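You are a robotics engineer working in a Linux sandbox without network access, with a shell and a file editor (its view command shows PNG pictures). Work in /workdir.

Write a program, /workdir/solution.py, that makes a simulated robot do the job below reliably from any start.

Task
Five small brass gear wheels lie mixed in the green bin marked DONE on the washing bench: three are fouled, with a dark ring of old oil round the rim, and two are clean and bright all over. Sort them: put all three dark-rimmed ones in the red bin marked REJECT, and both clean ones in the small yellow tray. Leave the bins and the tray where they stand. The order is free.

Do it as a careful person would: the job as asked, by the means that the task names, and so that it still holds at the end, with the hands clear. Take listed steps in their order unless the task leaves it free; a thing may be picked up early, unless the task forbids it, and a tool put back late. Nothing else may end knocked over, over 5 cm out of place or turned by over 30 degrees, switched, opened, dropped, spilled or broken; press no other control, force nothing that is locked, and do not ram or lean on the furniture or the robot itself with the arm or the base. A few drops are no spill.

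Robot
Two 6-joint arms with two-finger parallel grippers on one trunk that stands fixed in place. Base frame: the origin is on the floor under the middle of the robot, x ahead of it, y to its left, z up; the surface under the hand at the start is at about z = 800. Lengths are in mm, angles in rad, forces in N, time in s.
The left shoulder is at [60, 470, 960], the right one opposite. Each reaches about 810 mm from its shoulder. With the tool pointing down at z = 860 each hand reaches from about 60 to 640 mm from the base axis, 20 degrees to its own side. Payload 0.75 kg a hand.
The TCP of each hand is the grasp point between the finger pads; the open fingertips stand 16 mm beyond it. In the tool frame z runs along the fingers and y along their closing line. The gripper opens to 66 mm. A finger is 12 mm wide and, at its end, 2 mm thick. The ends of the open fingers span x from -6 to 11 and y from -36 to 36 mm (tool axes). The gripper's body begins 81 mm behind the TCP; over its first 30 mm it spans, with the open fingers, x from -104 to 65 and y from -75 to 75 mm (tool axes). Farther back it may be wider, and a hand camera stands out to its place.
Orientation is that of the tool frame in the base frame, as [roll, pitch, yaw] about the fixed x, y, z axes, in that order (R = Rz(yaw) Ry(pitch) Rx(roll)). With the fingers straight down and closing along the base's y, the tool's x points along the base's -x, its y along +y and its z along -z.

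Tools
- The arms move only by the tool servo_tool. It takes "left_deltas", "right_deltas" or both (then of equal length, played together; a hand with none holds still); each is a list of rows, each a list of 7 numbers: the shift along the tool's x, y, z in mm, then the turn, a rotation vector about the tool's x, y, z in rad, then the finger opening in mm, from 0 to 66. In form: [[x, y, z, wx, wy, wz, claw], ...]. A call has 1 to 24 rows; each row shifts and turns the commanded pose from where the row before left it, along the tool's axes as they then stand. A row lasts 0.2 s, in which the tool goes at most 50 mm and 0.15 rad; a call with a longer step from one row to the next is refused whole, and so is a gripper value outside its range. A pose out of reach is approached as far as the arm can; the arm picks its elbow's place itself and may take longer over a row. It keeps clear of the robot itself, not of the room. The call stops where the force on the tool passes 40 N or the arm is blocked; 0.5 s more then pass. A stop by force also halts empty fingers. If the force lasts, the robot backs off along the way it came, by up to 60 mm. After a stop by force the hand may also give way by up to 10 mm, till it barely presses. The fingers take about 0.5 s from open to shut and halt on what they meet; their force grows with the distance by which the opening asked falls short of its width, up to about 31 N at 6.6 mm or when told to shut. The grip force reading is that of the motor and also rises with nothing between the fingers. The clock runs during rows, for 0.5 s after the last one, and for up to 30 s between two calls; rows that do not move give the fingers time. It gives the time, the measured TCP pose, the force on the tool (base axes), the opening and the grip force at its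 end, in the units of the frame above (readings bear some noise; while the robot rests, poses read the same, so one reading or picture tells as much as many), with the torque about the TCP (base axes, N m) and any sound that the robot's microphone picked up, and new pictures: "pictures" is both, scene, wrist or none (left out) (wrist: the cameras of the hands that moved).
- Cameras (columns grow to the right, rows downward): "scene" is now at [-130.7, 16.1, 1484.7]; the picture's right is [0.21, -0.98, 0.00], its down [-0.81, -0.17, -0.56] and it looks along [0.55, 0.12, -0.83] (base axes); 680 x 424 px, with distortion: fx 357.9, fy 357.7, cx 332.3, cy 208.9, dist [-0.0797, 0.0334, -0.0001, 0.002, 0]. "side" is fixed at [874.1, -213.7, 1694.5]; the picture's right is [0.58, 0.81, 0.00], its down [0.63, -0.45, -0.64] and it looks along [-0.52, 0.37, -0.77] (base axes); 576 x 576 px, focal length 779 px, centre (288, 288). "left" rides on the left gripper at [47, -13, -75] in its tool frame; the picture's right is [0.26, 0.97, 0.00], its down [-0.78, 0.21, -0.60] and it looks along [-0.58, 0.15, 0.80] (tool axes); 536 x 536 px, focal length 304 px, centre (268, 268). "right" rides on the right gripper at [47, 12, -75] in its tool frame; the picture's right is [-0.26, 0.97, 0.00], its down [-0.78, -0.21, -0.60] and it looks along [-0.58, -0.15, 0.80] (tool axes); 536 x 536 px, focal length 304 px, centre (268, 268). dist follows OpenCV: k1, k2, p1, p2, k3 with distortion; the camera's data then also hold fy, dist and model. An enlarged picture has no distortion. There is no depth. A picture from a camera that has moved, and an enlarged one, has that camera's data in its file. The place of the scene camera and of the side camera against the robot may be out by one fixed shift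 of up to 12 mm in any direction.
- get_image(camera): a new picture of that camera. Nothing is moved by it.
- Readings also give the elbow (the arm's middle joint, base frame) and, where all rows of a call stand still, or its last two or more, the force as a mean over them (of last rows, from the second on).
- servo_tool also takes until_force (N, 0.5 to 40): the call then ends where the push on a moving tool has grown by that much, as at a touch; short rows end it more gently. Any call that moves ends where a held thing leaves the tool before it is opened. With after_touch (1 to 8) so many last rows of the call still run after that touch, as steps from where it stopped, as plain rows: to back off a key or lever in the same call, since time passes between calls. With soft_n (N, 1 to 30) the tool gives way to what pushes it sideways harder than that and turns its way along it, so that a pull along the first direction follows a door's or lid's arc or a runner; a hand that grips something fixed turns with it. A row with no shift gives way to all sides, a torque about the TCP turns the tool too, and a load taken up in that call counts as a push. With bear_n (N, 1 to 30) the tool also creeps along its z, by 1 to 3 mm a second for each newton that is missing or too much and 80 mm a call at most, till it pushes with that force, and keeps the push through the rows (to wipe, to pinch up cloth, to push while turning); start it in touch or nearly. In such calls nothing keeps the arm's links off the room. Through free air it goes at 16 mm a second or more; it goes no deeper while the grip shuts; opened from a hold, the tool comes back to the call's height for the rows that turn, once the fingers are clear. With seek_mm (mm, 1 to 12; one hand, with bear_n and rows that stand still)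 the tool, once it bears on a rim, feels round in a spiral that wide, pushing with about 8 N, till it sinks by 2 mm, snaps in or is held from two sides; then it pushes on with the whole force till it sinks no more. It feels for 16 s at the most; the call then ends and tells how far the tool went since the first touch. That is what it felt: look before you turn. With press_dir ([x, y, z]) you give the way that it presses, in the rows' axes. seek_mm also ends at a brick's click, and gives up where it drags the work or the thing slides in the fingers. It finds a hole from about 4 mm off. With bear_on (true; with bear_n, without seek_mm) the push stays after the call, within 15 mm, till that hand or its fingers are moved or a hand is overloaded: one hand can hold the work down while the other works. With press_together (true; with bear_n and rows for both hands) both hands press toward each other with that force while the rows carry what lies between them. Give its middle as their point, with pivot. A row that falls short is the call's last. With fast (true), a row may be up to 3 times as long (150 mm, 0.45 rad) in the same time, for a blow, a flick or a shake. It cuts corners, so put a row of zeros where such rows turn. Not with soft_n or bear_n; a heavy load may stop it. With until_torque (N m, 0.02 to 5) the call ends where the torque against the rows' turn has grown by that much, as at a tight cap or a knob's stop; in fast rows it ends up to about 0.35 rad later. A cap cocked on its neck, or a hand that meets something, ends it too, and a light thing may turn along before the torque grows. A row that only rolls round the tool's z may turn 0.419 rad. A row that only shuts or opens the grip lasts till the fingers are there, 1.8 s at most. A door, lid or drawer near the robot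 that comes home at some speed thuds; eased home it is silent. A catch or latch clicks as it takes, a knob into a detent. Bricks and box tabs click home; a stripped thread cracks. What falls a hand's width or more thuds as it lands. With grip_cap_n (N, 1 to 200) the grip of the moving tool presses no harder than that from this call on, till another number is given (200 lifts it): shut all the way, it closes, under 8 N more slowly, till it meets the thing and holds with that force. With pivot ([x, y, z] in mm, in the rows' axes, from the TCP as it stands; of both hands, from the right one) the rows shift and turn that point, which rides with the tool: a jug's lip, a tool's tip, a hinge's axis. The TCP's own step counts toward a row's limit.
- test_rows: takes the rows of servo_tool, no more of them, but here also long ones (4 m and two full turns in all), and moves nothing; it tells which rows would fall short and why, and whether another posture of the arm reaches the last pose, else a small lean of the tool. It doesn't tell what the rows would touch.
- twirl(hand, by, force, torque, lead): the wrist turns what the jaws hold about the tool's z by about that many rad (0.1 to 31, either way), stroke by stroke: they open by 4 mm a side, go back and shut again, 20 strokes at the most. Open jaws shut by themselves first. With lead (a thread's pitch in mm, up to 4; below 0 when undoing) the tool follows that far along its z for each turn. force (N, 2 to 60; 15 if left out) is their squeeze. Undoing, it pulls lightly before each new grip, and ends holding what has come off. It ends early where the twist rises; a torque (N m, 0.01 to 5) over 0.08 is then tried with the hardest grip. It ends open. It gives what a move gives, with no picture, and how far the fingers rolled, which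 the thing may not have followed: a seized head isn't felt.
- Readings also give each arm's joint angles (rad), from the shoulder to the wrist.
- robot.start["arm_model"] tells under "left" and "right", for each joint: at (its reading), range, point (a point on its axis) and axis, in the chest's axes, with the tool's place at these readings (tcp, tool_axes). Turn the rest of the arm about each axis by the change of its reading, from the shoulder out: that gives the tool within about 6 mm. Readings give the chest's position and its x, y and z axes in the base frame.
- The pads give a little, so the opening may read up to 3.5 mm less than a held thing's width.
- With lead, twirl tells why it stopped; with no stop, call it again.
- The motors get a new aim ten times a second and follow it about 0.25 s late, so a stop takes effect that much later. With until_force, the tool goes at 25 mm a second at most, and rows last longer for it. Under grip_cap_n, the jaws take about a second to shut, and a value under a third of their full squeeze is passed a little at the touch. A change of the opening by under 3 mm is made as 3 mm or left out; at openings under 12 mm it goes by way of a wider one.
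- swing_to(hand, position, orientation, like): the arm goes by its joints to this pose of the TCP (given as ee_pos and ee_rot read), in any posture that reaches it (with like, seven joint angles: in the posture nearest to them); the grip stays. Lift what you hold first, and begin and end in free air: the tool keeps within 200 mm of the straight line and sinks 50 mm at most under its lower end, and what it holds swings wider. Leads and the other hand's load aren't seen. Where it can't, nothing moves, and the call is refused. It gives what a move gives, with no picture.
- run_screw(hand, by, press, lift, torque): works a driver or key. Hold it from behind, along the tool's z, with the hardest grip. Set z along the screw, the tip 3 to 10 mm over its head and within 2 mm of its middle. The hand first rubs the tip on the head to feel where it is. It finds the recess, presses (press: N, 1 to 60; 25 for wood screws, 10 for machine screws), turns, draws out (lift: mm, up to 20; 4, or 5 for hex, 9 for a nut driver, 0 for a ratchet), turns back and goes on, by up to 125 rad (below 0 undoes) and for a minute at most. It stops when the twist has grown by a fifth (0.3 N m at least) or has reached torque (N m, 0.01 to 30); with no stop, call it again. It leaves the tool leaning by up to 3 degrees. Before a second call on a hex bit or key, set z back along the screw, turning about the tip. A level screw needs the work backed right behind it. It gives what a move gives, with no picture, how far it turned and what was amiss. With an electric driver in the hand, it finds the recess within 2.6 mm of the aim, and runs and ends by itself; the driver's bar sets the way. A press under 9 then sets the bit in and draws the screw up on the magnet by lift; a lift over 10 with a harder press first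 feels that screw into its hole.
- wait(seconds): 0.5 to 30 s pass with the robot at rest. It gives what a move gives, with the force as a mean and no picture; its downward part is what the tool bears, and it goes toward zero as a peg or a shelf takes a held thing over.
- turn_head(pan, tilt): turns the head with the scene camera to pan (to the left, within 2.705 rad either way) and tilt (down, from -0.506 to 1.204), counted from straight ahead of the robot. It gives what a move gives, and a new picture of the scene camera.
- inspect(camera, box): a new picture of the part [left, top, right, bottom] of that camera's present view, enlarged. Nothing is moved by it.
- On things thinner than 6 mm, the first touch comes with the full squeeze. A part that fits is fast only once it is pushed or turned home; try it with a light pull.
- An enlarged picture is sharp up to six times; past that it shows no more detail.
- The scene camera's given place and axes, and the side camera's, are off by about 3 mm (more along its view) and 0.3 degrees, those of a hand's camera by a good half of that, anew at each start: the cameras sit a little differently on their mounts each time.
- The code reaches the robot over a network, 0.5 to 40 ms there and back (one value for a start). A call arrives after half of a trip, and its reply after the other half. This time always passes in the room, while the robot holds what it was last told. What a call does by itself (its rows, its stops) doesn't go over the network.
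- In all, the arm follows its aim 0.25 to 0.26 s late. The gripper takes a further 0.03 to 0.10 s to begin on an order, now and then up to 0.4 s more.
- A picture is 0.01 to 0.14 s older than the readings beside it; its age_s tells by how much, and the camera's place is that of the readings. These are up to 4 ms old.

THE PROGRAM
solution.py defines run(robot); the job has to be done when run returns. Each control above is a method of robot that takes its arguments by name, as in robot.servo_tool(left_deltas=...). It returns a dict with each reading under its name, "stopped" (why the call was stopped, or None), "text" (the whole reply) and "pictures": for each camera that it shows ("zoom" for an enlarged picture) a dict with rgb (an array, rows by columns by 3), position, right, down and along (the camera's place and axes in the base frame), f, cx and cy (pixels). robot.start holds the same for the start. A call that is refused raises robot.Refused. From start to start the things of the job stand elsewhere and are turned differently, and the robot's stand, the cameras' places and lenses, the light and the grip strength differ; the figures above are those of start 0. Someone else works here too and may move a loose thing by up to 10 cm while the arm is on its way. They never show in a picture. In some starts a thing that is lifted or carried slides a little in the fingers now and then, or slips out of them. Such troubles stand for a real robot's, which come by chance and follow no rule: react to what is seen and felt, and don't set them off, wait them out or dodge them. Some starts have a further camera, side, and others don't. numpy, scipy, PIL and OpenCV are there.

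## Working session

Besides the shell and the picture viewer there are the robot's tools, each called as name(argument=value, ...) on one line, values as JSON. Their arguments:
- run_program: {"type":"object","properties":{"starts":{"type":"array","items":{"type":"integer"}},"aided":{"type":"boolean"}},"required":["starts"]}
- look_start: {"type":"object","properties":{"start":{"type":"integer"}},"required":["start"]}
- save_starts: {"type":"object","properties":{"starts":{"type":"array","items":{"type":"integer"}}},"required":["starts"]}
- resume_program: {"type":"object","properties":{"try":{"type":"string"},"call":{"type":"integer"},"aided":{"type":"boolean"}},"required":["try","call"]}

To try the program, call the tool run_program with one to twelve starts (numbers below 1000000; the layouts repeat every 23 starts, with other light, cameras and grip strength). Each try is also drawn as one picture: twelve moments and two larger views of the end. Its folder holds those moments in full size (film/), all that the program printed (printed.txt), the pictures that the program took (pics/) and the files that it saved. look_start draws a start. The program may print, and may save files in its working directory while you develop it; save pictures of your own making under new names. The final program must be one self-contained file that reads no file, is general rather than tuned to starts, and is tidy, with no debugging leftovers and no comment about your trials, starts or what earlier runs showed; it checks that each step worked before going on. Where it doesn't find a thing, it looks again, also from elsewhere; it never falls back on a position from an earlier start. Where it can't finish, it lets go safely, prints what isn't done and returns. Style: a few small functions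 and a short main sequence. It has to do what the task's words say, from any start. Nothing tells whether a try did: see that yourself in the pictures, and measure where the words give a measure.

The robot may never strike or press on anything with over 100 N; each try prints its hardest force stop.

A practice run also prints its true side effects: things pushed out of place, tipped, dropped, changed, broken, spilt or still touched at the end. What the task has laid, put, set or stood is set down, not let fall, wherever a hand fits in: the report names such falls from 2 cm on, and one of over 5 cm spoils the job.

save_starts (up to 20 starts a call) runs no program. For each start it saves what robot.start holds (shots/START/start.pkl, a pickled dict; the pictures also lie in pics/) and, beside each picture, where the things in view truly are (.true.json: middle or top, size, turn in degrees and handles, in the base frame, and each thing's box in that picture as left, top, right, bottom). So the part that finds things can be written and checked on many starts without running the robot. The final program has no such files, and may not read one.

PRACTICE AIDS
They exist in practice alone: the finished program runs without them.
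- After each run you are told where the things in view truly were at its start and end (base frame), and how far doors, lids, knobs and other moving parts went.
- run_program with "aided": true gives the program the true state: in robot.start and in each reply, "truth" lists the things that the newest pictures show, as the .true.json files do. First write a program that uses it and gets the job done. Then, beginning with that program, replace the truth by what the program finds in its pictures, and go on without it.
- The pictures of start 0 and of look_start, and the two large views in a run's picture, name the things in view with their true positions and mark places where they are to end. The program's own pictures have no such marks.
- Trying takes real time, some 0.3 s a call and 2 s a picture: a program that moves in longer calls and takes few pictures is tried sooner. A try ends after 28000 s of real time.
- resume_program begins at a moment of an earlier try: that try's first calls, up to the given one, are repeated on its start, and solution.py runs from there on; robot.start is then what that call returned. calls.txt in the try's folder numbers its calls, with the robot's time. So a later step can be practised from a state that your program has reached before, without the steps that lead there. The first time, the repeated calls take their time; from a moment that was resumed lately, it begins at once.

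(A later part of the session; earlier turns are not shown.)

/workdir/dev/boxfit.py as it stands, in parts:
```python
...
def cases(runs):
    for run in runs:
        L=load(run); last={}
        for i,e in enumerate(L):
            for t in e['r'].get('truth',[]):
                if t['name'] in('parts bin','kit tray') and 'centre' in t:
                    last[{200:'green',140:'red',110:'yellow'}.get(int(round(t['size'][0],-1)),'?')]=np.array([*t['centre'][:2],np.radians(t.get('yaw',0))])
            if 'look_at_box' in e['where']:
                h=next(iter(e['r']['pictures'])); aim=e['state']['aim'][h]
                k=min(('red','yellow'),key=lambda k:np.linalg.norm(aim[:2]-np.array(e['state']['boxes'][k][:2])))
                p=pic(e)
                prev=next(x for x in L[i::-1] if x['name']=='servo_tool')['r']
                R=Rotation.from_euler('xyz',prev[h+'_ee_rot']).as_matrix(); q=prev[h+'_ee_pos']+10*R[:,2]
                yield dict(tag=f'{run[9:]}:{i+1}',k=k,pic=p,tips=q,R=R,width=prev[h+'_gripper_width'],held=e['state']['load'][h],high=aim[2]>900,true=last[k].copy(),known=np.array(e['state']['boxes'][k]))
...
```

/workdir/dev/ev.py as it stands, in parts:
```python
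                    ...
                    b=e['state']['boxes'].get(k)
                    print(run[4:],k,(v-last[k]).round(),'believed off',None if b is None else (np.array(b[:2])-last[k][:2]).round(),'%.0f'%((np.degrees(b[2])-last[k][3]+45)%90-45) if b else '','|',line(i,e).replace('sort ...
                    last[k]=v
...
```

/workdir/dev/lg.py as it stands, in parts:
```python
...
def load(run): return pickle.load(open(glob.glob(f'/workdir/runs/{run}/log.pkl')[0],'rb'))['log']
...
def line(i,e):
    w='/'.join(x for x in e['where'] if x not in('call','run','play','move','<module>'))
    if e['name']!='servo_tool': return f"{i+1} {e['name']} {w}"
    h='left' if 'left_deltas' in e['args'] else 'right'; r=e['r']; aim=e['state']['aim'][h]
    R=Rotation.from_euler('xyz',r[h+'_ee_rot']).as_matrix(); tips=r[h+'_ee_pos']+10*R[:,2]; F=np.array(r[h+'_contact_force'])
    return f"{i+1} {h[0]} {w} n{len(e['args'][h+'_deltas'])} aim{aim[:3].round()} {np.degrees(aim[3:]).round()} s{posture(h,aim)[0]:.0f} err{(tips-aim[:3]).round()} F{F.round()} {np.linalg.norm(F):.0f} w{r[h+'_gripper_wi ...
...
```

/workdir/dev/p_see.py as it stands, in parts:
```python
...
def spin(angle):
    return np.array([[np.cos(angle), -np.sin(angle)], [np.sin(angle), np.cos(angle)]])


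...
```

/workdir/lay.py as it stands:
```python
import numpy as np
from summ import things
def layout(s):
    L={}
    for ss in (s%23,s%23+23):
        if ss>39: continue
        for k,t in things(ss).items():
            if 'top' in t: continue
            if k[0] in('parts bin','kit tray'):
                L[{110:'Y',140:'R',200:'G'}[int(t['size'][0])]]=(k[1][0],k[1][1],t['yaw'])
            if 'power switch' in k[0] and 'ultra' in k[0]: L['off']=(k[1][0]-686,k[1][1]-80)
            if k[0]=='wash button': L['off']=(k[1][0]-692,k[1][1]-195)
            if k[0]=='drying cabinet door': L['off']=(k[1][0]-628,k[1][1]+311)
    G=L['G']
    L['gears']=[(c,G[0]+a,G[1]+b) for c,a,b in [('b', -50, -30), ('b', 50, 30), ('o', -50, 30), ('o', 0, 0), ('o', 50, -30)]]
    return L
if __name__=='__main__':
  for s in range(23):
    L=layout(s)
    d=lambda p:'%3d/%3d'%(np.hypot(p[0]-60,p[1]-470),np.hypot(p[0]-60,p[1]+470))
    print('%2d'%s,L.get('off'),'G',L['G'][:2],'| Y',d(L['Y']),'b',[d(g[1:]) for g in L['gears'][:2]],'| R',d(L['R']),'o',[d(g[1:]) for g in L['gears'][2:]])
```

```bash
cd /workdir; for r in 17 38 18 21 25 13; do echo == $r; cat runs/010_start$r/printed.txt; done; cat dev/lg.py dev/tr.py dev/show.py
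```

```text
== 17
right clean [ 400. -250.] -> yellow 6
right fouled [ 405. -194.] -> red 8
right fouled [ 444. -232.] -> red 8
Trouble: the red box isn't where it was.
right fouled [ 497. -260.] -> red 12
right clean [ 499. -202.] -> yellow 13
Trouble: the clean gear isn't seen where it was set down.
[('clean', array([ 473., -470.])), ('fouled', array([398.,  21.])), ('fouled', array([424., -23.])), ('fouled', array([402.,  74.])), ('clean', array([ 509., -449.]))]
== 38
right clean [ 408. -181.] -> yellow 3
right clean [ 501. -117.] -> yellow 10
right fouled [ 452. -148.] -> red 11
Trouble: the fouled gear has moved.
right fouled [ 401. -117.] -> red 10
right fouled [ 497. -177.] -> red 19
Trouble: something is in the way of the gear.
right fouled [ 538. -125.] -> red 32
[('clean', array([ 445., -425.])), ('clean', array([ 430., -383.])), ('fouled', array([346.,  79.])), ('fouled', array([363., 147.])), ('fouled', array([386., 104.]))]
== 18
right clean [ 460. -141.] -> yellow 3
right clean [549. -63.] -> yellow 9
Trouble: the clean gear isn't seen where it was set down.
right fouled [455. -65.] -> green 81
left fouled [421. -88.] -> red 71
Trouble: something is in the way of the left hand.
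left fouled [412. -86.] -> red 22
right fouled [495. -96.] -> green 24
left fouled [426. -64.] -> red 13
right fouled [ 548. -125.] -> green 27
left fouled [429. -64.] -> red 13
[('clean', array([ 525., -360.])), ('clean', array([ 514., -392.])), ('fouled', array([451., 164.])), ('fouled', array([416., 212.])), ('fouled', array([420., 119.]))]
== 21
right clean [ 363. -119.] -> yellow 4
Trouble: the clean gear has moved.
right clean [447. -42.] -> yellow 5
left fouled [352. -50.] -> red 6
left fouled [407. -80.] -> red 13
right fouled [ 481. -116.] -> green 20
   STOP call 112 stopped in row 6 (right hand): the held thing left the tool; the commanded pose is now the measured one
Trouble: the gear slipped out of the right hand.
left fouled [ 450. -117.] -> red 12
Trouble: the left hand has no room to get there.
left fouled [ 450. -117.] -> red 16
Trouble: the left hand has no room to get there.
right fouled [ 451. -118.] -> green 17
left fouled [352. -21.] -> red 10
right clean [ 308. -149.] -> yellow 39
Trouble: something is in the way of the gear.
[('clean', array([ 430., -278.])), ('fouled', array([362., 177.])), ('fouled', array([408., 192.])), ('fouled', array([314., 180.])), ('clean', array([ 465., -258.]))]
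== 25
left fouled [506. 143.] -> red 1
left fouled [454. 167.] -> red 1
left fouled [554. 100.] -> red 2
left clean [454. 104.] -> green 34
right clean [409. -46.] -> yellow 19
left clean [555. 160.] -> green 45
Trouble: the left hand has no room to get there.
Trouble: the left hand has no room to get there.
left clean [504. 104.] -> green 45
right clean [426. -33.] -> yellow 28
[('fouled', array([453., 353.])), ('fouled', array([411., 368.])), ('fouled', array([499., 333.])), ('clean', array([568., -86.])), ('clean', array([594., -51.]))]
== 13
right clean [469. -92.] -> yellow 3
right clean [557. -29.] -> yellow 9
left fouled [456. -28.] -> red 9
Trouble: something is in the way of the gear.
right fouled [495. -65.] -> green 19
left fouled [438. -42.] -> red 9
right fouled [552. -95.] -> green 27
left fouled [432. -41.] -> red 10
[('clean', array([ 508., -360.])), ('clean', array([ 538., -328.])), ('fouled', array([465., 160.])), ('fouled', array([468., 206.])), ('fouled', array([457., 252.]))]
import sys,pickle
exec(open('/workdir/dev/p_see.py').read()+open('/workdir/dev/p_scene.py').read()+open('/workdir/dev/p_plan.py').read())
import glob
sys.path.insert(0,'/workdir/dev'); from mont import mont
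np.set_printoptions(precision=1,suppress=True,linewidth=200)
def load(run): return pickle.load(open(glob.glob(f'/workdir/runs/{run}/log.pkl')[0],'rb'))['log']
def pic(e):
    p=dict(next(iter(e['r']['pictures'].values()))); p['rgb']=cv2.imdecode(p['jpg'],1); return p
def line(i,e):
    w='/'.join(x for x in e['where'] if x not in('call','run','play','move','<module>'))
    if e['name']!='servo_tool': return f"{i+1} {e['name']} {w}"
    h='left' if 'left_deltas' in e['args'] else 'right'; r=e['r']; aim=e['state']['aim'][h]
    R=Rotation.from_euler('xyz',r[h+'_ee_rot']).as_matrix(); tips=r[h+'_ee_pos']+10*R[:,2]; F=np.array(r[h+'_contact_force'])
    return f"{i+1} {h[0]} {w} n{len(e['args'][h+'_deltas'])} aim{aim[:3].round()} {np.degrees(aim[3:]).round()} s{posture(h,aim)[0]:.0f} err{(tips-aim[:3]).round()} F{F.round()} {np.linalg.norm(F):.0f} w{r[h+'_gripper_width']}"+(' STOP' if r['stopped'] else '')
if __name__=='__main__':
    L=load(sys.argv[1]); a,b=int(sys.argv[2]),int(sys.argv[3])
    for i in range(a-1,min(b,len(L))):
        print(line(i,L[i]))
        if L[i]['r'].get('stopped'): print('   ',L[i]['r']['stopped'])
import sys
exec(open('/workdir/dev/lg.py').read().split("if __name__")[0])
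L=load(sys.argv[1]); last=set()
for i in range(int(sys.argv[2])-1,min(int(sys.argv[3]),len(L))):
    T=L[i]['r'].get('truth',[])
    cur={(t['name'][:6],*t['centre'],round(t.get('yaw',0)),t.get('tilt')) for t in T if 'centre' in t and 'door' not in t['name'] and (sys.argv[4] in t['name'])}
    if cur-last: print(i+1,*[' '.join('%g'%v if not isinstance(v,str) else v for v in c)+' |' for c in cur-last])
    last|=cur
import sys
exec(open('/workdir/dev/lg.py').read().split("if __name__")[0])
L=load(sys.argv[1]); ims=[]
for a in sys.argv[3:]:
    i=int(a)-1
    while not L[i]['r']['pictures']: i+=1
    im=pic(L[i])['rgb']; k=int(sys.argv[2])/im.shape[0]; im=cv2.resize(im,None,fx=k,fy=k,interpolation=cv2.INTER_AREA)
    cv2.putText(im,str(i+1),(3,16),0,0.6,(255,0,255),2); ims.append(im)
mont(ims,max(1,1500//max(i.shape[1] for i in ims)),'/workdir/pics/a.png')
```

```bash
cd /workdir; cat > dev/bx.py <<'E'
# believed box pose error over time
import sys
exec(open('/workdir/dev/lg.py').read().split("if __name__")[0])
L=load(sys.argv[1]); col=sys.argv[2]; true=None; lastb=None
for i,e in enumerate(L):
    for t in e['r'].get('truth',[]):
        if t['name'] in('parts bin','kit tray') and 'centre' in t:
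            k={200:'green',140:'red',110:'yellow'}.get(int(round(t['size'][0],-1)),'?')
            if k==col: true=np.array([*t['centre'][:2],t.get('yaw',0)])
    b=e['state']['boxes'][col] if e['state'] else None
    if b is not None and true is not None and (lastb is None or np.abs(np.array(b)-lastb).max()>0.01):
        print(i, line(i-1,L[i-1]).replace('sort_known_gears/','')[:70], '| err',(np.array(b[:2])-true[:2]).round(), '%.0f'%((np.degrees(b[2])-true[2]+45)%90-45), 'off',e['state']['offset'].round())
        lastb=np.array(b)
E
python3 dev/bx.py 010_start17 red; python3 dev/bx.py 010_start34 red | head -40
```

```text
6 6 inspect take_stock/survey/zoom_on | err [-6.  2.] -1 off [0. 0.]
8 8 get_image pick_up/hover/look/look_at_gears/picture | err [-13.   3.] -1 off [-7.  1.]
11 11 get_image carry/pick_up/look/look_at_gears/picture | err [-7. -2.] -1 off [-1. -4.]
30 30 get_image pick_up/hover/look/look_at_gears/picture | err [-10.  -2.] -1 off [-4. -4.]
33 33 get_image carry/pick_up/look/look_at_gears/picture | err [-9. -4.] -1 off [-4. -5.]
40 40 get_image carry/put_down/hover/scene_picture | err [-10.  -4.] -0 off [-4. -5.]
41 41 get_image put_down/hover/look/look_at_box/picture | err [-10. -10.] -2 off [-4. -5.]
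43 43 get_image carry/put_down/look/look_at_box/picture | err [ -8. -15.] -1 off [-4. -5.]
50 50 get_image carry/put_down/look/look_at_box/picture | err [ -4. -13.] -5 off [-4. -5.]
53 53 get_image pick_up/hover/look/look_at_gears/picture | err [ -5. -13.] -5 off [-5. -5.]
56 56 get_image carry/pick_up/look/look_at_gears/picture | err [ -5. -14.] -5 off [-5. -6.]
63 63 get_image carry/pick_up/look/look_at_gears/picture | err [ -4. -14.] -5 off [-4. -6.]
72 72 get_image carry/put_down/hover/scene_picture | err [-9. -7.] 0 off [-4. -6.]
73 73 get_image put_down/hover/look/look_at_box/picture | err [ -6. -12.] -3 off [-4. -6.]
80 80 get_image carry/put_down/hover/scene_picture | err [-10.  -4.] -0 off [-4. -6.]
81 81 get_image put_down/hover/look/look_at_box/picture | err [-4. -7.] -3 off [-4. -6.]
84 84 get_image carry/put_down/look/look_at_box/picture | err [  3. -25.] -5 off [-4. -6.]
92 92 get_image carry/put_down/look/look_at_box/picture | err [ -1. -12.] -6 off [-4. -6.]
95 95 get_image pick_up/hover/look/look_at_gears/picture | err [ -2. -12.] -6 off [-5. -6.]
98 98 get_image carry/pick_up/look/look_at_gears/picture | err [ -2. -12.] -6 off [-4. -6.]
103 103 get_image carry/pick_up/look/look_at_gears/picture | err [ -1. -12.] -6 off [-4. -6.]
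112 112 get_image carry/put_down/hover/scene_picture | err [-10.  -5.] 0 off [-4. -6.]
113 113 get_image put_down/hover/look/look_at_box/picture | err [-10.  -7.] -6 off [-4. -6.]
115 115 get_image carry/put_down/look/look_at_box/picture | err [ -6. -23.] -10 off [-4. -6.]
123 123 get_image carry/put_down/look/look_at_box/picture | err [ -4. -12.] -9 off [-4. -6.]
125 125 get_image pick_up/hover/look/look_at_gears/picture | err [ -5. -12.] -9 off [-4. -6.]
128 128 get_image carry/pick_up/look/look_at_gears/picture | err [ -4. -12.] -9 off [-4. -6.]
148 148 get_image take_stock/survey/scene_picture | err [-10.  -5.] -0 off [-4. -6.]
3 3 turn_head take_stock/survey/scene_picture | err [-0.  4.] -0 off [0. 0.]
8 8 get_image pick_up/hover/look/look_at_gears/picture | err [13. 13.] -0 off [13.  9.]
11 11 get_image carry/pick_up/look/look_at_gears/picture | err [9. 8.] -0 off [9. 4.]
19 19 turn_head carry/put_down/hover/scene_picture | err [9. 7.] 0 off [9. 4.]
20 20 get_image put_down/hover/look/look_at_box/picture | err [ 3. 12.] -4 off [9. 4.]
23 23 get_image carry/put_down/look/look_at_box/picture | err [ 5. 12.] -4 off [9. 4.]
28 28 get_image carry/put_down/look/look_at_box/picture | err [ 5. 15.] -4 off [9. 4.]
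31 31 get_image pick_up/hover/look/look_at_gears/picture | err [ 6. 17.] -4 off [10.  6.]
34 34 get_image carry/pick_up/look/look_at_gears/picture | err [ 5. 16.] -4 off [10.  5.]
42 42 turn_head take_stock/survey/scene_picture | err [12.  8.] 1 off [10.  5.]
47 47 get_image pick_up/hover/look/look_at_gears/picture | err [13. 10.] 1 off [11.  6.]
49 49 get_image carry/pick_up/look/look_at_gears/picture | err [12.  9.] 1 off [10.  5.]
59 59 turn_head take_stock/survey/scene_picture | err [12.  9.] 1 off [10.  5.]
64 64 get_image pick_up/hover/look/look_at_gears/picture | err [11. 10.] 1 off [9. 6.]
66 66 get_image carry/pick_up/look/look_at_gears/picture | err [10.  9.] 1 off [8. 5.]
76 76 turn_head take_stock/survey/scene_picture | err [10.  9.] 1 off [8. 5.]
81 81 get_image pick_up/hover/look/look_at_gears/picture | err [10.  9.] 1 off [8. 6.]
83 83 get_image carry/pick_up/look/look_at_gears/picture | err [9. 9.] 1 off [7. 6.]
90 90 get_image carry/pick_up/look/look_at_gears/picture | err [9. 9.] 1 off [6. 5.]
100 100 turn_head take_stock/survey/scene_picture | err [9. 9.] 1 off [6. 5.]
105 105 get_image pick_up/hover/look/look_at_gears/picture | err [ 9. 10.] 1 off [7. 6.]
107 107 get_image carry/pick_up/look/look_at_gears/picture | err [ 9. 10.] 1 off [6. 6.]
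115 115 turn_head carry/put_down/hover/scene_picture | err [ 8. 10.] 2 off [6. 6.]
116 116 get_image put_down/hover/look/look_at_box/picture | err [ 2. 12.] 1 off [6. 6.]
118 118 get_image carry/put_down/look/look_at_box/picture | err [ 3. 24.] 0 off [6. 6.]
126 126 get_image carry/put_down/look/look_at_box/picture | err [-5. 16.] -1 off [6. 6.]
129 129 get_image pick_up/hover/look/look_at_gears/picture | err [-5. 17.] -1 off [7. 6.]
132 132 get_image carry/pick_up/look/look_at_gears/picture | err [-5. 17.] -1 off [7. 6.]
141 141 turn_head carry/put_down/hover/scene_picture | err [ 8. 10.] 2 off [7. 6.]
142 142 get_image put_down/hover/look/look_at_box/picture | err [ 3. 12.] -0 off [7. 6.]
145 145 get_image carry/put_down/look/look_at_box/picture | err [ 1. 16.] 2 off [7. 6.]
153 153 get_image carry/put_down/look/look_at_box/picture | err [-0. 16.] 0 off [7. 6.]
156 156 get_image pick_up/hover/look/look_at_gears/picture | err [-0. 16.] 0 off [7. 6.]
162 162 turn_head take_stock/survey/scene_picture | err [ 7. 10.] 0 off [7. 6.]
167 167 get_image pick_up/hover/look/look_at_gears/picture | err [ 8. 10.] 0 off [7. 6.]
169 169 get_image carry/pick_up/look/look_at_gears/picture | err [ 8. 10.] 0 off [7. 6.]
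214 214 get_image pick_up/hover/look/look_at_gears/picture | err [ 8. 10.] 0 off [8. 6.]
217 217 get_image carry/pick_up/look/look_at_gears/picture | err [ 8. 10.] 0 off [8. 6.]
224 224 get_image carry/pick_up/look/look_at_gears/picture | err [ 9. 10.] 0 off [8. 5.]
278 278 turn_head take_stock/survey/scene_picture | err [10. 10.] 0 off [8. 5.]
```

```bash
cd /workdir; cat > dev/est.py <<'E'
# box estimates at each set-down against what would have been right for the fingertips
import sys
exec(open('/workdir/dev/lg.py').read().split("if __name__")[0])
rows=[]
for run in sorted(glob.glob('/workdir/runs/01*')):
    run=run.split('/')[-1]; L=load(run); true={}; cur={}
    for i,e in enumerate(L[:-1]):
        for t in e['r'].get('truth',[]):
            if t['name'] in('parts bin','kit tray') and 'centre' in t:
                k={200:'green',140:'red',110:'yellow'}.get(int(round(t['size'][0],-1)),'?'); true[k]=np.array([*t['centre'][:2],t.get('yaw',0)])
        w='/'.join(e['where']); nb=L[i+1]['state']['boxes']
        if 'put_down' in w and 'scene_picture' in w: cur={'scene':nb,'true':dict(true),'i':i}
        elif 'put_down/hover/look/look_at_box' in w: cur['hover']=nb; cur['ih']=i
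        elif 'put_down/look/look_at_box' in w and 'low' not in cur and 'hover' in cur: cur['low']=nb; cur['il']=i
        elif 'put_down/set_opening' in w and 'low' in cur:
            h='left' if 'left_deltas' in e['args'] else 'right'; r=L[i-1]['r']
            R=Rotation.from_euler('xyz',r[h+'_ee_rot']).as_matrix(); tip=(r[h+'_ee_pos']+10*R[:,2])[:2]
            # the gear's true place when next reported
            g=None
            for e2 in L[i:i+4]:
                gs=[np.array(t['centre'][:2]) for t in e2['r'].get('truth',[]) if 'pinion' in t['name'] and 'centre' in t]
                if gs:
                    g=min(gs,key=lambda q:np.linalg.norm(q-tip)); break
            col=min(('red','yellow'),key=lambda k:np.linalg.norm(true[k][:2]-tip))
            if g is not None:
                out=[]
                for k in('scene','hover','low'):
                    b=np.array(cur[k][col]); t=cur['true'][col]
                    dy=np.radians((np.degrees(b[2])-t[2]+45)%90-45)
                    # where the spot aimed at (tip, in believed axes) lies by true box + true gear
                    want=t[:2]+spin(-dy)@(tip-b[:2]); out.append(g-want)
                rows.append((run,col,cur['il']+1,np.array(out),tip-g))
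            cur={}
for r in rows: print(r[0][4:],r[1],r[2],*r[3].round(),'tip-true',r[4].round())
for col in('red','yellow'):
    A=np.array([r[3] for r in rows if r[1]==col])
    for nm,w in(('scene',(1,0,0)),('hover',(0,1,0)),('low',(0,0,1)),('s+h',(.5,.5,0)),('h+l',(0,.5,.5)),('all',(1/3,1/3,1/3)),('s+l',(.5,0,.5))):
        e=np.linalg.norm(np.einsum('k,nkd->nd',np.array(w,float),A),axis=1); print(col,nm,len(e),'rms %.1f p90 %.1f max %.1f'%(np.sqrt((e**2).mean()),np.percentile(e,90),e.max()))
E
python3 dev/est.py
```

```text
start10 red 22 [-6.  1.] [-1. -4.] [-0. -2.] tip-true [-1. -1.]
start10 red 50 [-2. -1.] [ 1. -3.] [ 1. -3.] tip-true [-2.  1.]
start10 yellow 76 [-5. -0.] [-7. -0.] [-3. -1.] tip-true [ 1. -5.]
start10 red 97 [-5. -2.] [-6. -3.] [-8. -2.] tip-true [ 4. -1.]
start10 yellow 121 [-6. -1.] [-10.   2.] [-8.  5.] tip-true [ 3. -6.]
start13 yellow 25 [ 2. -4.] [ 4. -6.] [ 2. -5.] tip-true [1. 4.]
start13 yellow 48 [ 3. -2.] [ 5. -8.] [ 4. -4.] tip-true [-1.  4.]
start13 red 79 [-0.  7.] [-4. -7.] [ 2. -2.] tip-true [-4. -1.]
start13 red 134 [-8.  9.] [-10.  -4.] [-1. -4.] tip-true [ 2. -4.]
start13 red 185 [-2.  5.] [-1.  4.] [-2. -5.] tip-true [-1. -0.]
start16 red 23 [-2.  3.] [-2.  6.] [5. 5.] tip-true [-1.  6.]
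start16 yellow 48 [3. 4.] [3. 1.] [ 2. -0.] tip-true [ 0. -1.]
start16 red 72 [-3.  1.] [-4.  4.] [-1. 10.] tip-true [-0.  8.]
start16 red 100 [-7. -5.] [-3.  2.] [2. 9.] tip-true [0. 9.]
start16 yellow 123 [2. 1.] [ 5. -3.] [ 2. -5.] tip-true [4. 1.]
start17 yellow 22 [ -7. -10.] [-11.   2.] [-9.  1.] tip-true [2. 1.]
start17 red 43 [-13.  11.] [-13.   4.] [-11.   0.] tip-true [  3. -15.]
start17 red 84 [-15.  10.] [-12.   6.] [ -5. -13.] tip-true [  4. -15.]
start17 red 115 [-18.  10.] [-14.   7.] [ -6. -10.] tip-true [  8. -15.]
start17 yellow 138 [-15.  -7.] [-17.   4.] [-11.   1.] tip-true [ 7. -5.]
start18 yellow 23 [-7.  2.] [-1.  4.] [-1.  3.] tip-true [1. 2.]
start18 yellow 47 [5. 7.] [ 4. 11.] [ 4. 11.] tip-true [-6. -6.]
start18 red 121 [-6.  8.] [-6.  2.] [-3. -3.] tip-true [3. 2.]
start18 red 171 [-4. 12.] [-1.  8.] [-2.  2.] tip-true [-0. -3.]
start18 red 219 [-3. 13.] [-0. 11.] [-4. 11.] tip-true [-0. -3.]
start21 yellow 48 [-4.  1.] [-4.  9.] [-2.  5.] tip-true [3. 4.]
start21 red 70 [-3.  8.] [-1.  3.] [-1. -1.] tip-true [1. 5.]
start21 red 91 [-12.  10.] [-9.  4.] [-8.  2.] tip-true [13. -0.]
start21 red 182 [-5. 12.] [4. 8.] [3. 4.] tip-true [ 5. -1.]
start21 yellow 216 [-0.  6.] [-4. 13.] [-2.  9.] tip-true [ 1. -2.]
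start22 red 20 [ 1. 12.] [4. 4.] [3. 2.] tip-true [-1.  3.]
start22 red 50 [-2.  7.] [-8.  4.] [-6.  1.] tip-true [0. 9.]
start22 red 73 [-3. 14.] [-11.  12.] [-3.  3.] tip-true [2. 0.]
start22 yellow 120 [-1. 11.] [-5.  1.] [-3.  1.] tip-true [ 2. -5.]
start22 yellow 164 [-9.  2.] [-11.  -2.] [-7. -0.] tip-true [ 7. -8.]
start24 yellow 20 [ 3. -7.] [-3.  4.] [-1.  3.] tip-true [-3. -7.]
start24 red 41 [-3.  1.] [-6. -4.] [-4. -3.] tip-true [ 3. -7.]
start24 red 69 [-8. -4.] [-10.  -7.] [-9. -8.] tip-true [ 7. -1.]
start24 yellow 90 [-6. -2.] [-5. -0.] [-2.  0.] tip-true [ 0. -1.]
start24 red 143 [-2. -8.] [-3. -7.] [-3. -3.] tip-true [1. 3.]
start25 red 24 [-0. -2.] [ 0. -5.] [ 2. -4.] tip-true [0. 1.]
start25 red 48 [-3. -5.] [ 3. -5.] [ 4. -2.] tip-true [-0.  0.]
start25 red 69 [-6.  5.] [-7. -0.] [-7.  2.] tip-true [ 7. -2.]
start25 yellow 118 [-1. -5.] [ 0. -0.] [2. 1.] tip-true [1. 1.]
start25 yellow 194 [ 1. -4.] [3. 2.] [5. 3.] tip-true [-1. -1.]
start3 red 44 [-3.  2.] [-3. -1.] [-3. -3.] tip-true [-2. -0.]
start3 red 71 [-8.  1.] [-9. -6.] [-7. -5.] tip-true [3. 0.]
start3 red 93 [-3. -2.] [-3. -5.] [-2. -9.] tip-true [-2.  3.]
start3 yellow 143 [-7.  4.] [3. 2.] [2. 2.] tip-true [-3. -1.]
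start3 yellow 194 [-9.  3.] [-0. -1.] [2. 1.] tip-true [-1.  0.]
start34 red 23 [8. 8.] [-1. 13.] [-0. 13.] tip-true [ 1. -1.]
start34 red 118 [6. 8.] [ 1. 10.] [ 3. 22.] tip-true [-0.  2.]
start34 red 145 [6. 6.] [1. 7.] [-1. 11.] tip-true [2. 5.]
start34 yellow 204 [7. 3.] [3. 2.] [3. 0.] tip-true [0. 1.]
start34 yellow 268 [6. 2.] [-1.  0.] [-3. -1.] tip-true [2. 2.]
start38 yellow 22 [-3.  1.] [-1.  7.] [-0.  4.] tip-true [-2.  2.]
start38 yellow 42 [-6. -2.] [2. 4.] [-0.  4.] tip-true [2. 2.]
start38 red 73 [-7.  6.] [-9.  1.] [-8. -4.] tip-true [2. 1.]
start38 red 104 [-8. 13.] [-7.  7.] [-8. 11.] tip-true [ 3. -7.]
start38 red 129 [-7.  7.] [-5.  5.] [-9.  2.] tip-true [ 2. -1.]
red scene 36 rms 10.3 p90 15.5 max 20.1
red hover 36 rms 9.0 p90 13.2 max 16.6
red low 36 rms 8.7 p90 12.7 max 22.6
red s+h 36 rms 9.1 p90 13.9 max 17.9
red h+l 36 rms 8.1 p90 11.9 max 16.5
red all 36 rms 8.1 p90 12.4 max 14.1
red s+l 36 rms 8.1 p90 12.2 max 16.0
yellow scene 24 rms 7.6 p90 10.5 max 16.9
yellow hover 24 rms 8.0 p90 11.9 max 17.4
yellow low 24 rms 5.8 p90 9.4 max 11.2
yellow s+h 24 rms 6.8 p90 10.1 max 16.3
yellow h+l 24 rms 6.8 p90 11.2 max 14.1
yellow all 24 rms 6.2 p90 9.6 max 14.3
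yellow s+l 24 rms 5.8 p90 9.0 max 13.3
```

```bash
cd /workdir; sed -i 's/+45)%90-45), .off/+180)%360-180), "off/; s/"off'"'"'/"off"/' dev/bx.py; tail -3 dev/bx.py; python3 dev/bx.py 010_start18 green | head -30
```

```text
    if b is not None and true is not None and (lastb is None or np.abs(np.array(b)-lastb).max()>0.01):
        print(i, line(i-1,L[i-1]).replace('sort_known_gears/','')[:70], '| err',(np.array(b[:2])-true[:2]).round(), '%.0f'%((np.degrees(b[2])-true[2]+180)%360-180), "off",e['state']['offset'].round())
        lastb=np.array(b)
3 3 turn_head take_stock/survey/scene_picture | err [ 15. -10.] 3 off [0. 0.]
8 8 get_image pick_up/hover/look/look_at_gears/picture | err [ 2. 10.] 3 off [-13.  20.]
11 11 get_image carry/pick_up/look/look_at_gears/picture | err [2. 7.] 3 off [-13.  17.]
31 31 get_image pick_up/hover/look/look_at_gears/picture | err [5. 7.] 3 off [-10.  17.]
34 34 get_image carry/pick_up/look/look_at_gears/picture | err [8. 6.] 3 off [-7. 15.]
57 57 turn_head take_stock/survey/scene_picture | err [9. 5.] 3 off [-7. 15.]
64 64 get_image pick_up/hover/look/look_at_gears/picture | err [9. 6.] 3 off [-7. 16.]
66 66 get_image carry/pick_up/look/look_at_gears/picture | err [9. 7.] 3 off [-6. 17.]
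86 86 get_image pick_up/hover/look/look_at_gears/picture | err [10.  6.] 3 off [-6. 16.]
89 89 get_image carry/pick_up/look/look_at_gears/picture | err [10.  5.] 3 off [-6. 16.]
93 93 get_image carry/pick_up/look/look_at_gears/picture | err [12.  4.] 4 off [-6. 15.]
98 98 get_image carry/pick_up/look/look_at_gears/picture | err [15.  2.] 5 off [-7. 15.]
104 104 turn_head take_stock/survey/scene_picture | err [2. 5.] -2 off [-7. 15.]
109 109 get_image pick_up/hover/look/look_at_gears/picture | err [2. 5.] -2 off [-7. 15.]
111 111 get_image carry/pick_up/look/look_at_gears/picture | err [2. 4.] -2 off [-7. 14.]
131 131 get_image pick_up/hover/look/look_at_gears/picture | err [2. 4.] -2 off [-7. 14.]
134 134 get_image carry/pick_up/look/look_at_gears/picture | err [2. 4.] -2 off [-7. 14.]
144 144 get_image carry/put_down/look/look_at_gears/picture | err [2. 4.] -2 off [-7. 14.]
149 149 get_image carry/put_down/look/look_at_gears/picture | err [2. 5.] -2 off [-7. 15.]
154 154 get_image carry/pick_up/look/look_at_gears/picture | err [3. 5.] -2 off [-7. 15.]
182 182 get_image pick_up/hover/look/look_at_gears/picture | err [2. 5.] -2 off [-7. 15.]
185 185 get_image carry/pick_up/look/look_at_gears/picture | err [2. 4.] -2 off [-7. 14.]
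228 228 turn_head take_stock/survey/scene_picture | err [2. 1.] -1 off [-7. 14.]
```

View /workdir/start0/pics/000_side.png

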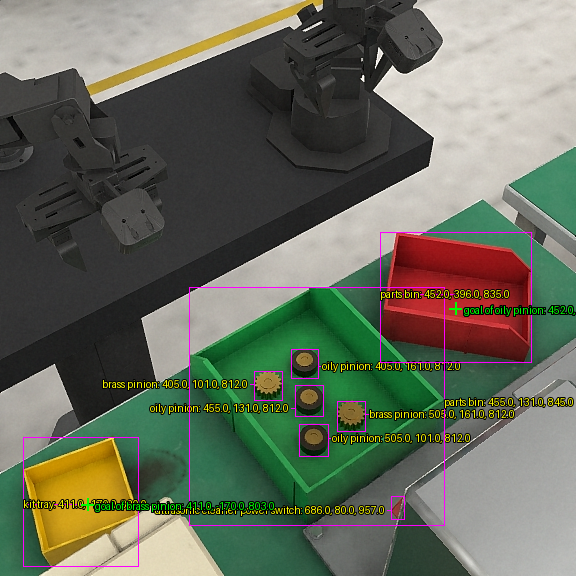

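```bash
cd /workdir; python3 dev/show.py 010_start18 370 50 56 58 59 60 61 62 63; python3 dev/lg.py 010_start18 44 66; python3 dev/tr.py 010_start18 40 70 pinion
```

```text
44 get_image put_down/hover/look/look_at_box/picture
45 r put_down/hover/travel n3 aim[ 506. -398.  958.] [  -4.  -12. -117.] s533 err[  9.  31. -15.] F[23.  7. -1.] 24 w34.7
46 r sort_known_gears/carry/put_down n7 aim[ 506. -398.  858.] [  -4.  -12. -117.] s490 err[ 3. 11.  5.] F[2. 1. 5.] 5 w34.7
47 get_image carry/put_down/look/look_at_box/picture
48 r carry/put_down/lower n1 aim[ 505. -402.  858.] [  -4.  -12. -117.] s488 err[ 3. 11.  2.] F[5. 2. 4.] 6 w34.7
49 r carry/put_down/lower n5 aim[ 505. -403.  809.] [  -4.  -12. -117.] s476 err[2. 4. 8.] F[ 2.  2. 10.] 11 w34.6
50 r carry/put_down/lower n1 aim[ 504. -403.  807.] [  -4.  -12. -117.] s475 err[4. 4. 9.] F[ 8.  2. 13.] 15 w34.2
51 r carry/put_down/lower n1 aim[ 501. -402.  806.] [  -4.  -12. -117.] s472 err[ 7.  3. 10.] F[14.  3. 13.] 20 w33.9
52 r sort_known_gears/carry/put_down/set_opening n3 aim[ 501. -402.  806.] [  -4.  -12. -117.] s472 err[3. 2. 4.] F[7. 1. 7.] 10 w41.9
53 r carry/put_down/rise n9 aim[ 501. -402.  958.] [  -4.  -12. -117.] s527 err[  9.  27. -15.] F[ 2. -0. -8.] 8 w41.9
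54 r sort_known_gears/carry/put_down/set_opening n3 aim[ 501. -402.  958.] [  -4.  -12. -117.] s527 err[  9.  28. -14.] F[-0. -1. -8.] 8 w65.9
55 get_image carry/put_down/look/look_at_box/picture
56 r take_turn/park/travel n19 aim[ 230. -600. 1050.] [0. 0. 0.] s369 err[ 2. -2. -5.] F[ 9. -7.  3.] 11 w65.9
57 turn_head take_stock/survey/scene_picture
58 inspect take_stock/survey/zoom_on
59 inspect take_stock/survey/zoom_on
60 inspect take_stock/survey/zoom_on
61 r take_stock/peek/travel n8 aim[ 477. -387.  988.] [ 0.  0. 11.] s487 err[-3. -1.  2.] F[-14.  -3.  -6.] 15 w65.9
62 get_image take_stock/peek/picture
63 r pick_up/hover/travel n16 aim[455. -65. 958.] [  0.   9. 109.] s565 err[ -3. -24.   2.] F[-15. -15.  -3.] 22 w51.0
64 get_image pick_up/hover/look/look_at_gears/picture
65 r sort_known_gears/carry/pick_up n7 aim[457. -59. 854.] [ -2.   9. 112.] s561 err[ 2. -7.  5.] F[-6. -7.  3.] 10 w51.0
66 get_image carry/pick_up/look/look_at_gears/picture
40 oily p 504 -103 812 90 0 | oily p 555 -132 812 90 0 | oily p 455 -72 812 90 0 | brass  508 -120 931 90 2 | brass  523 -363 811 78 0 |
41 brass  527 -332 960 -70 10 |
42 brass  531 -357 961 -86 9 |
45 brass  521 -360 944 -78 7 |
46 brass  515 -380 864 -77 9 |
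48 brass  514 -384 861 -78 9 |
49 brass  525 -362 811 78 0 | brass  513 -392 819 -75 33 |
50 brass  513 -392 819 -76 33 | brass  526 -362 811 79 0 |
51 brass  514 -392 819 -77 32 |
52 brass  514 -393 819 -76 31 |
53 brass  507 -393 818 -78 27 |
```

View /workdir/pics/a.png

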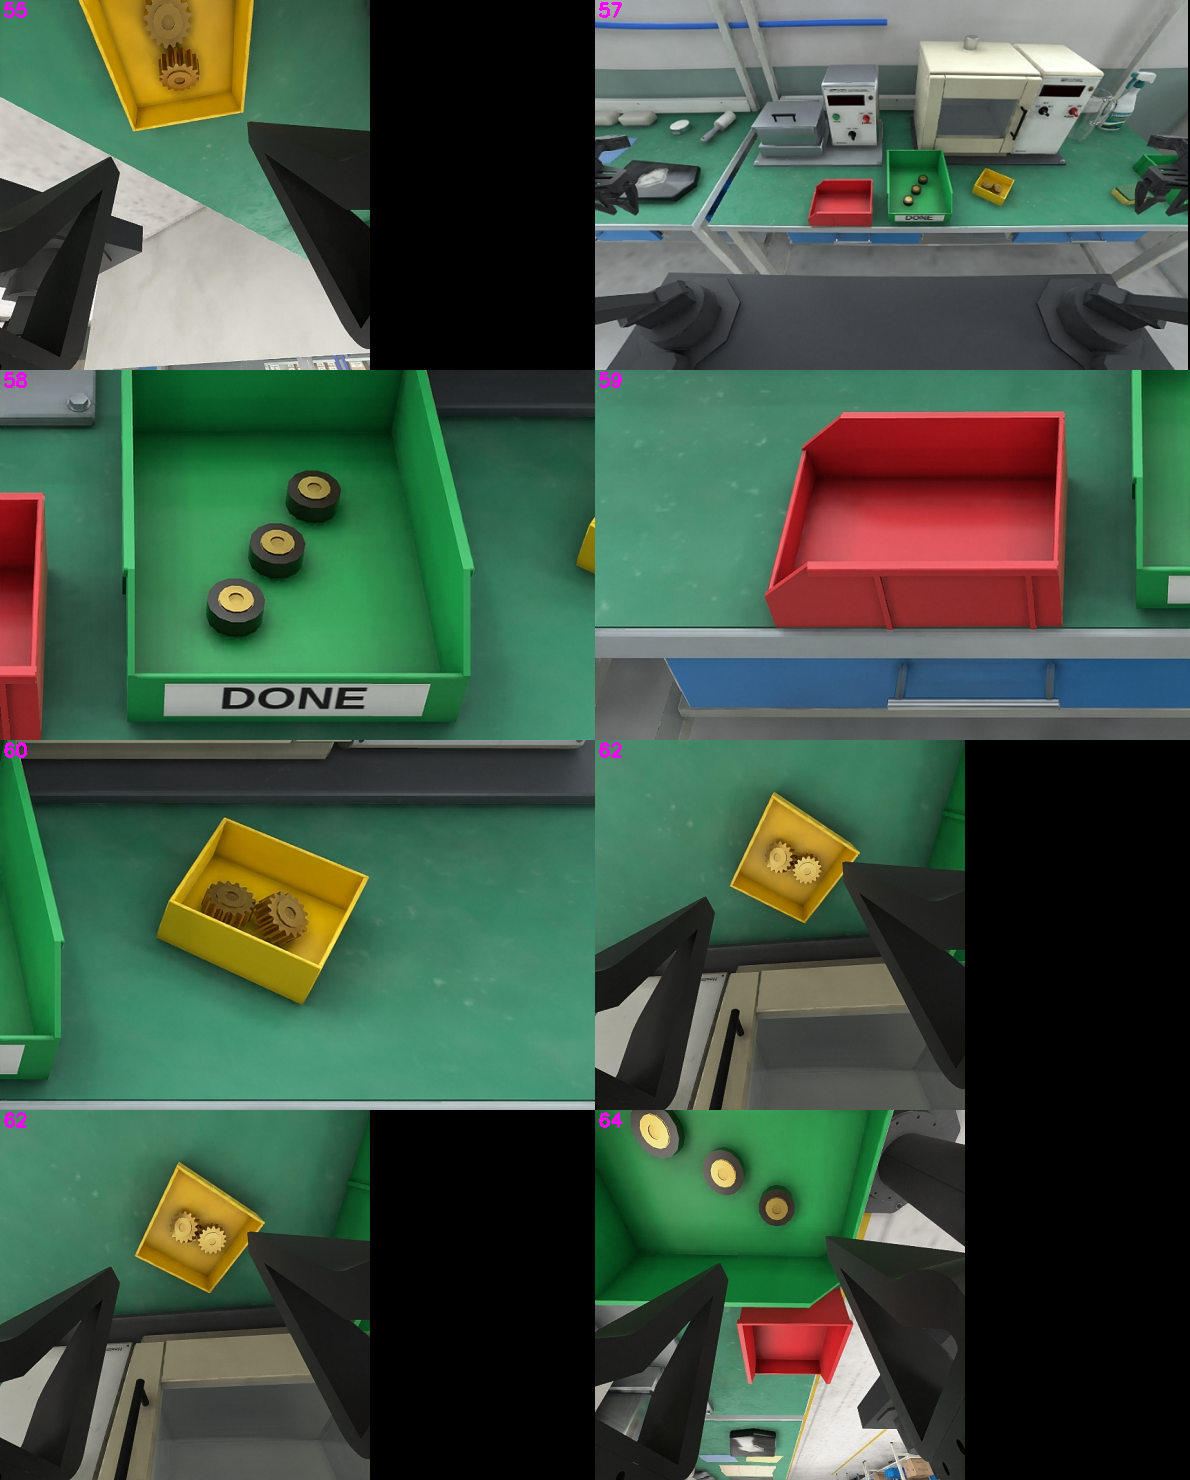

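```bash
cd /workdir; cat dev/t_plan.py; time python3 dev/t_plan.py s 18 | tail -20
```

```text
import sys,time; sys.path[:0]=['/workdir/dev','/workdir']
exec(open('dev/p_see.py').read()+open('dev/p_scene.py').read()+open('dev/p_plan.py').read())
from lay import layout
np.set_printoptions(precision=0,suppress=True)
def mk(s):
    L=layout(s); sc=Scene()
    for k,b in zip('GRY',sc.boxes.values()): sc.put_box(b,np.array([*L[k][:2],np.radians(L[k][2])]))
    sc.gears=[Gear('fouled' if k=='o' else 'clean',np.array([x,y])) for k,x,y in L['gears']]
    return sc,L
def desc(sc,L,hand,p,op,gear):
    P=placed(np.vstack([fingers(op),BODY]),p); c=sc.clearance(P,gear).min()
    lean=np.degrees(spin(-p[5])@p[3:5])
    return 'z%2.0f p%3.0f r%2.0f y%4.0f c%2.0f b%3.0f'%(p[2]-800,*lean,np.degrees(p[5]),c,sc.back-placed(BODY,p)[:,0].max())
if __name__=='__main__':
  for s in map(int,sys.argv[2:]):
    sc,L=mk(s); out=[]; t=time.time()
    for n in range(12):
        if not sc.unsorted(): break
        cost,hand,gear,box,spots=next_move(sc)
        if np.isinf(cost): out.append('STUCK'); break
        c1,grasp=best_pose(sc,hand,[gear.xy],gear)
        a=desc(sc,L,hand,grasp,GRASP_OPENING,gear); sc.gears.remove(gear)
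        c2,p=best_release(sc,hand,box.world(spots),grasp,None)
        b=desc(sc,L,hand,p,RELEASE_OPENING,None)
        box=sc.box_at(p[:2])
        if sys.argv[1]=='v': print(s,hand[0],gear.kind[0],gear.xy,'%.0f'%c1,a,'->',box.colour[0] if box else 'B',box.local(p[:2]) if box else p[:2],'%.0f'%c2,b)
        out.append('%s%s%s %.0f+%.0f'%(hand[0],gear.kind[0],box.colour[0].upper() if box else 'B',c1,c2))
        sc.gears.append(Gear(gear.kind,p[:2]))
    print(s,' | '.join(out),'%.0fs'%(time.time()-t))
18 rcY 1+2 | rcY 2+8 | lfR 29+3 | rfG 1+2 | lfR 20+2 | rfG 4+2 | lfR 20+2 33s
real	0m33.938s
user	0m37.379s
sys	0m1.111s
```

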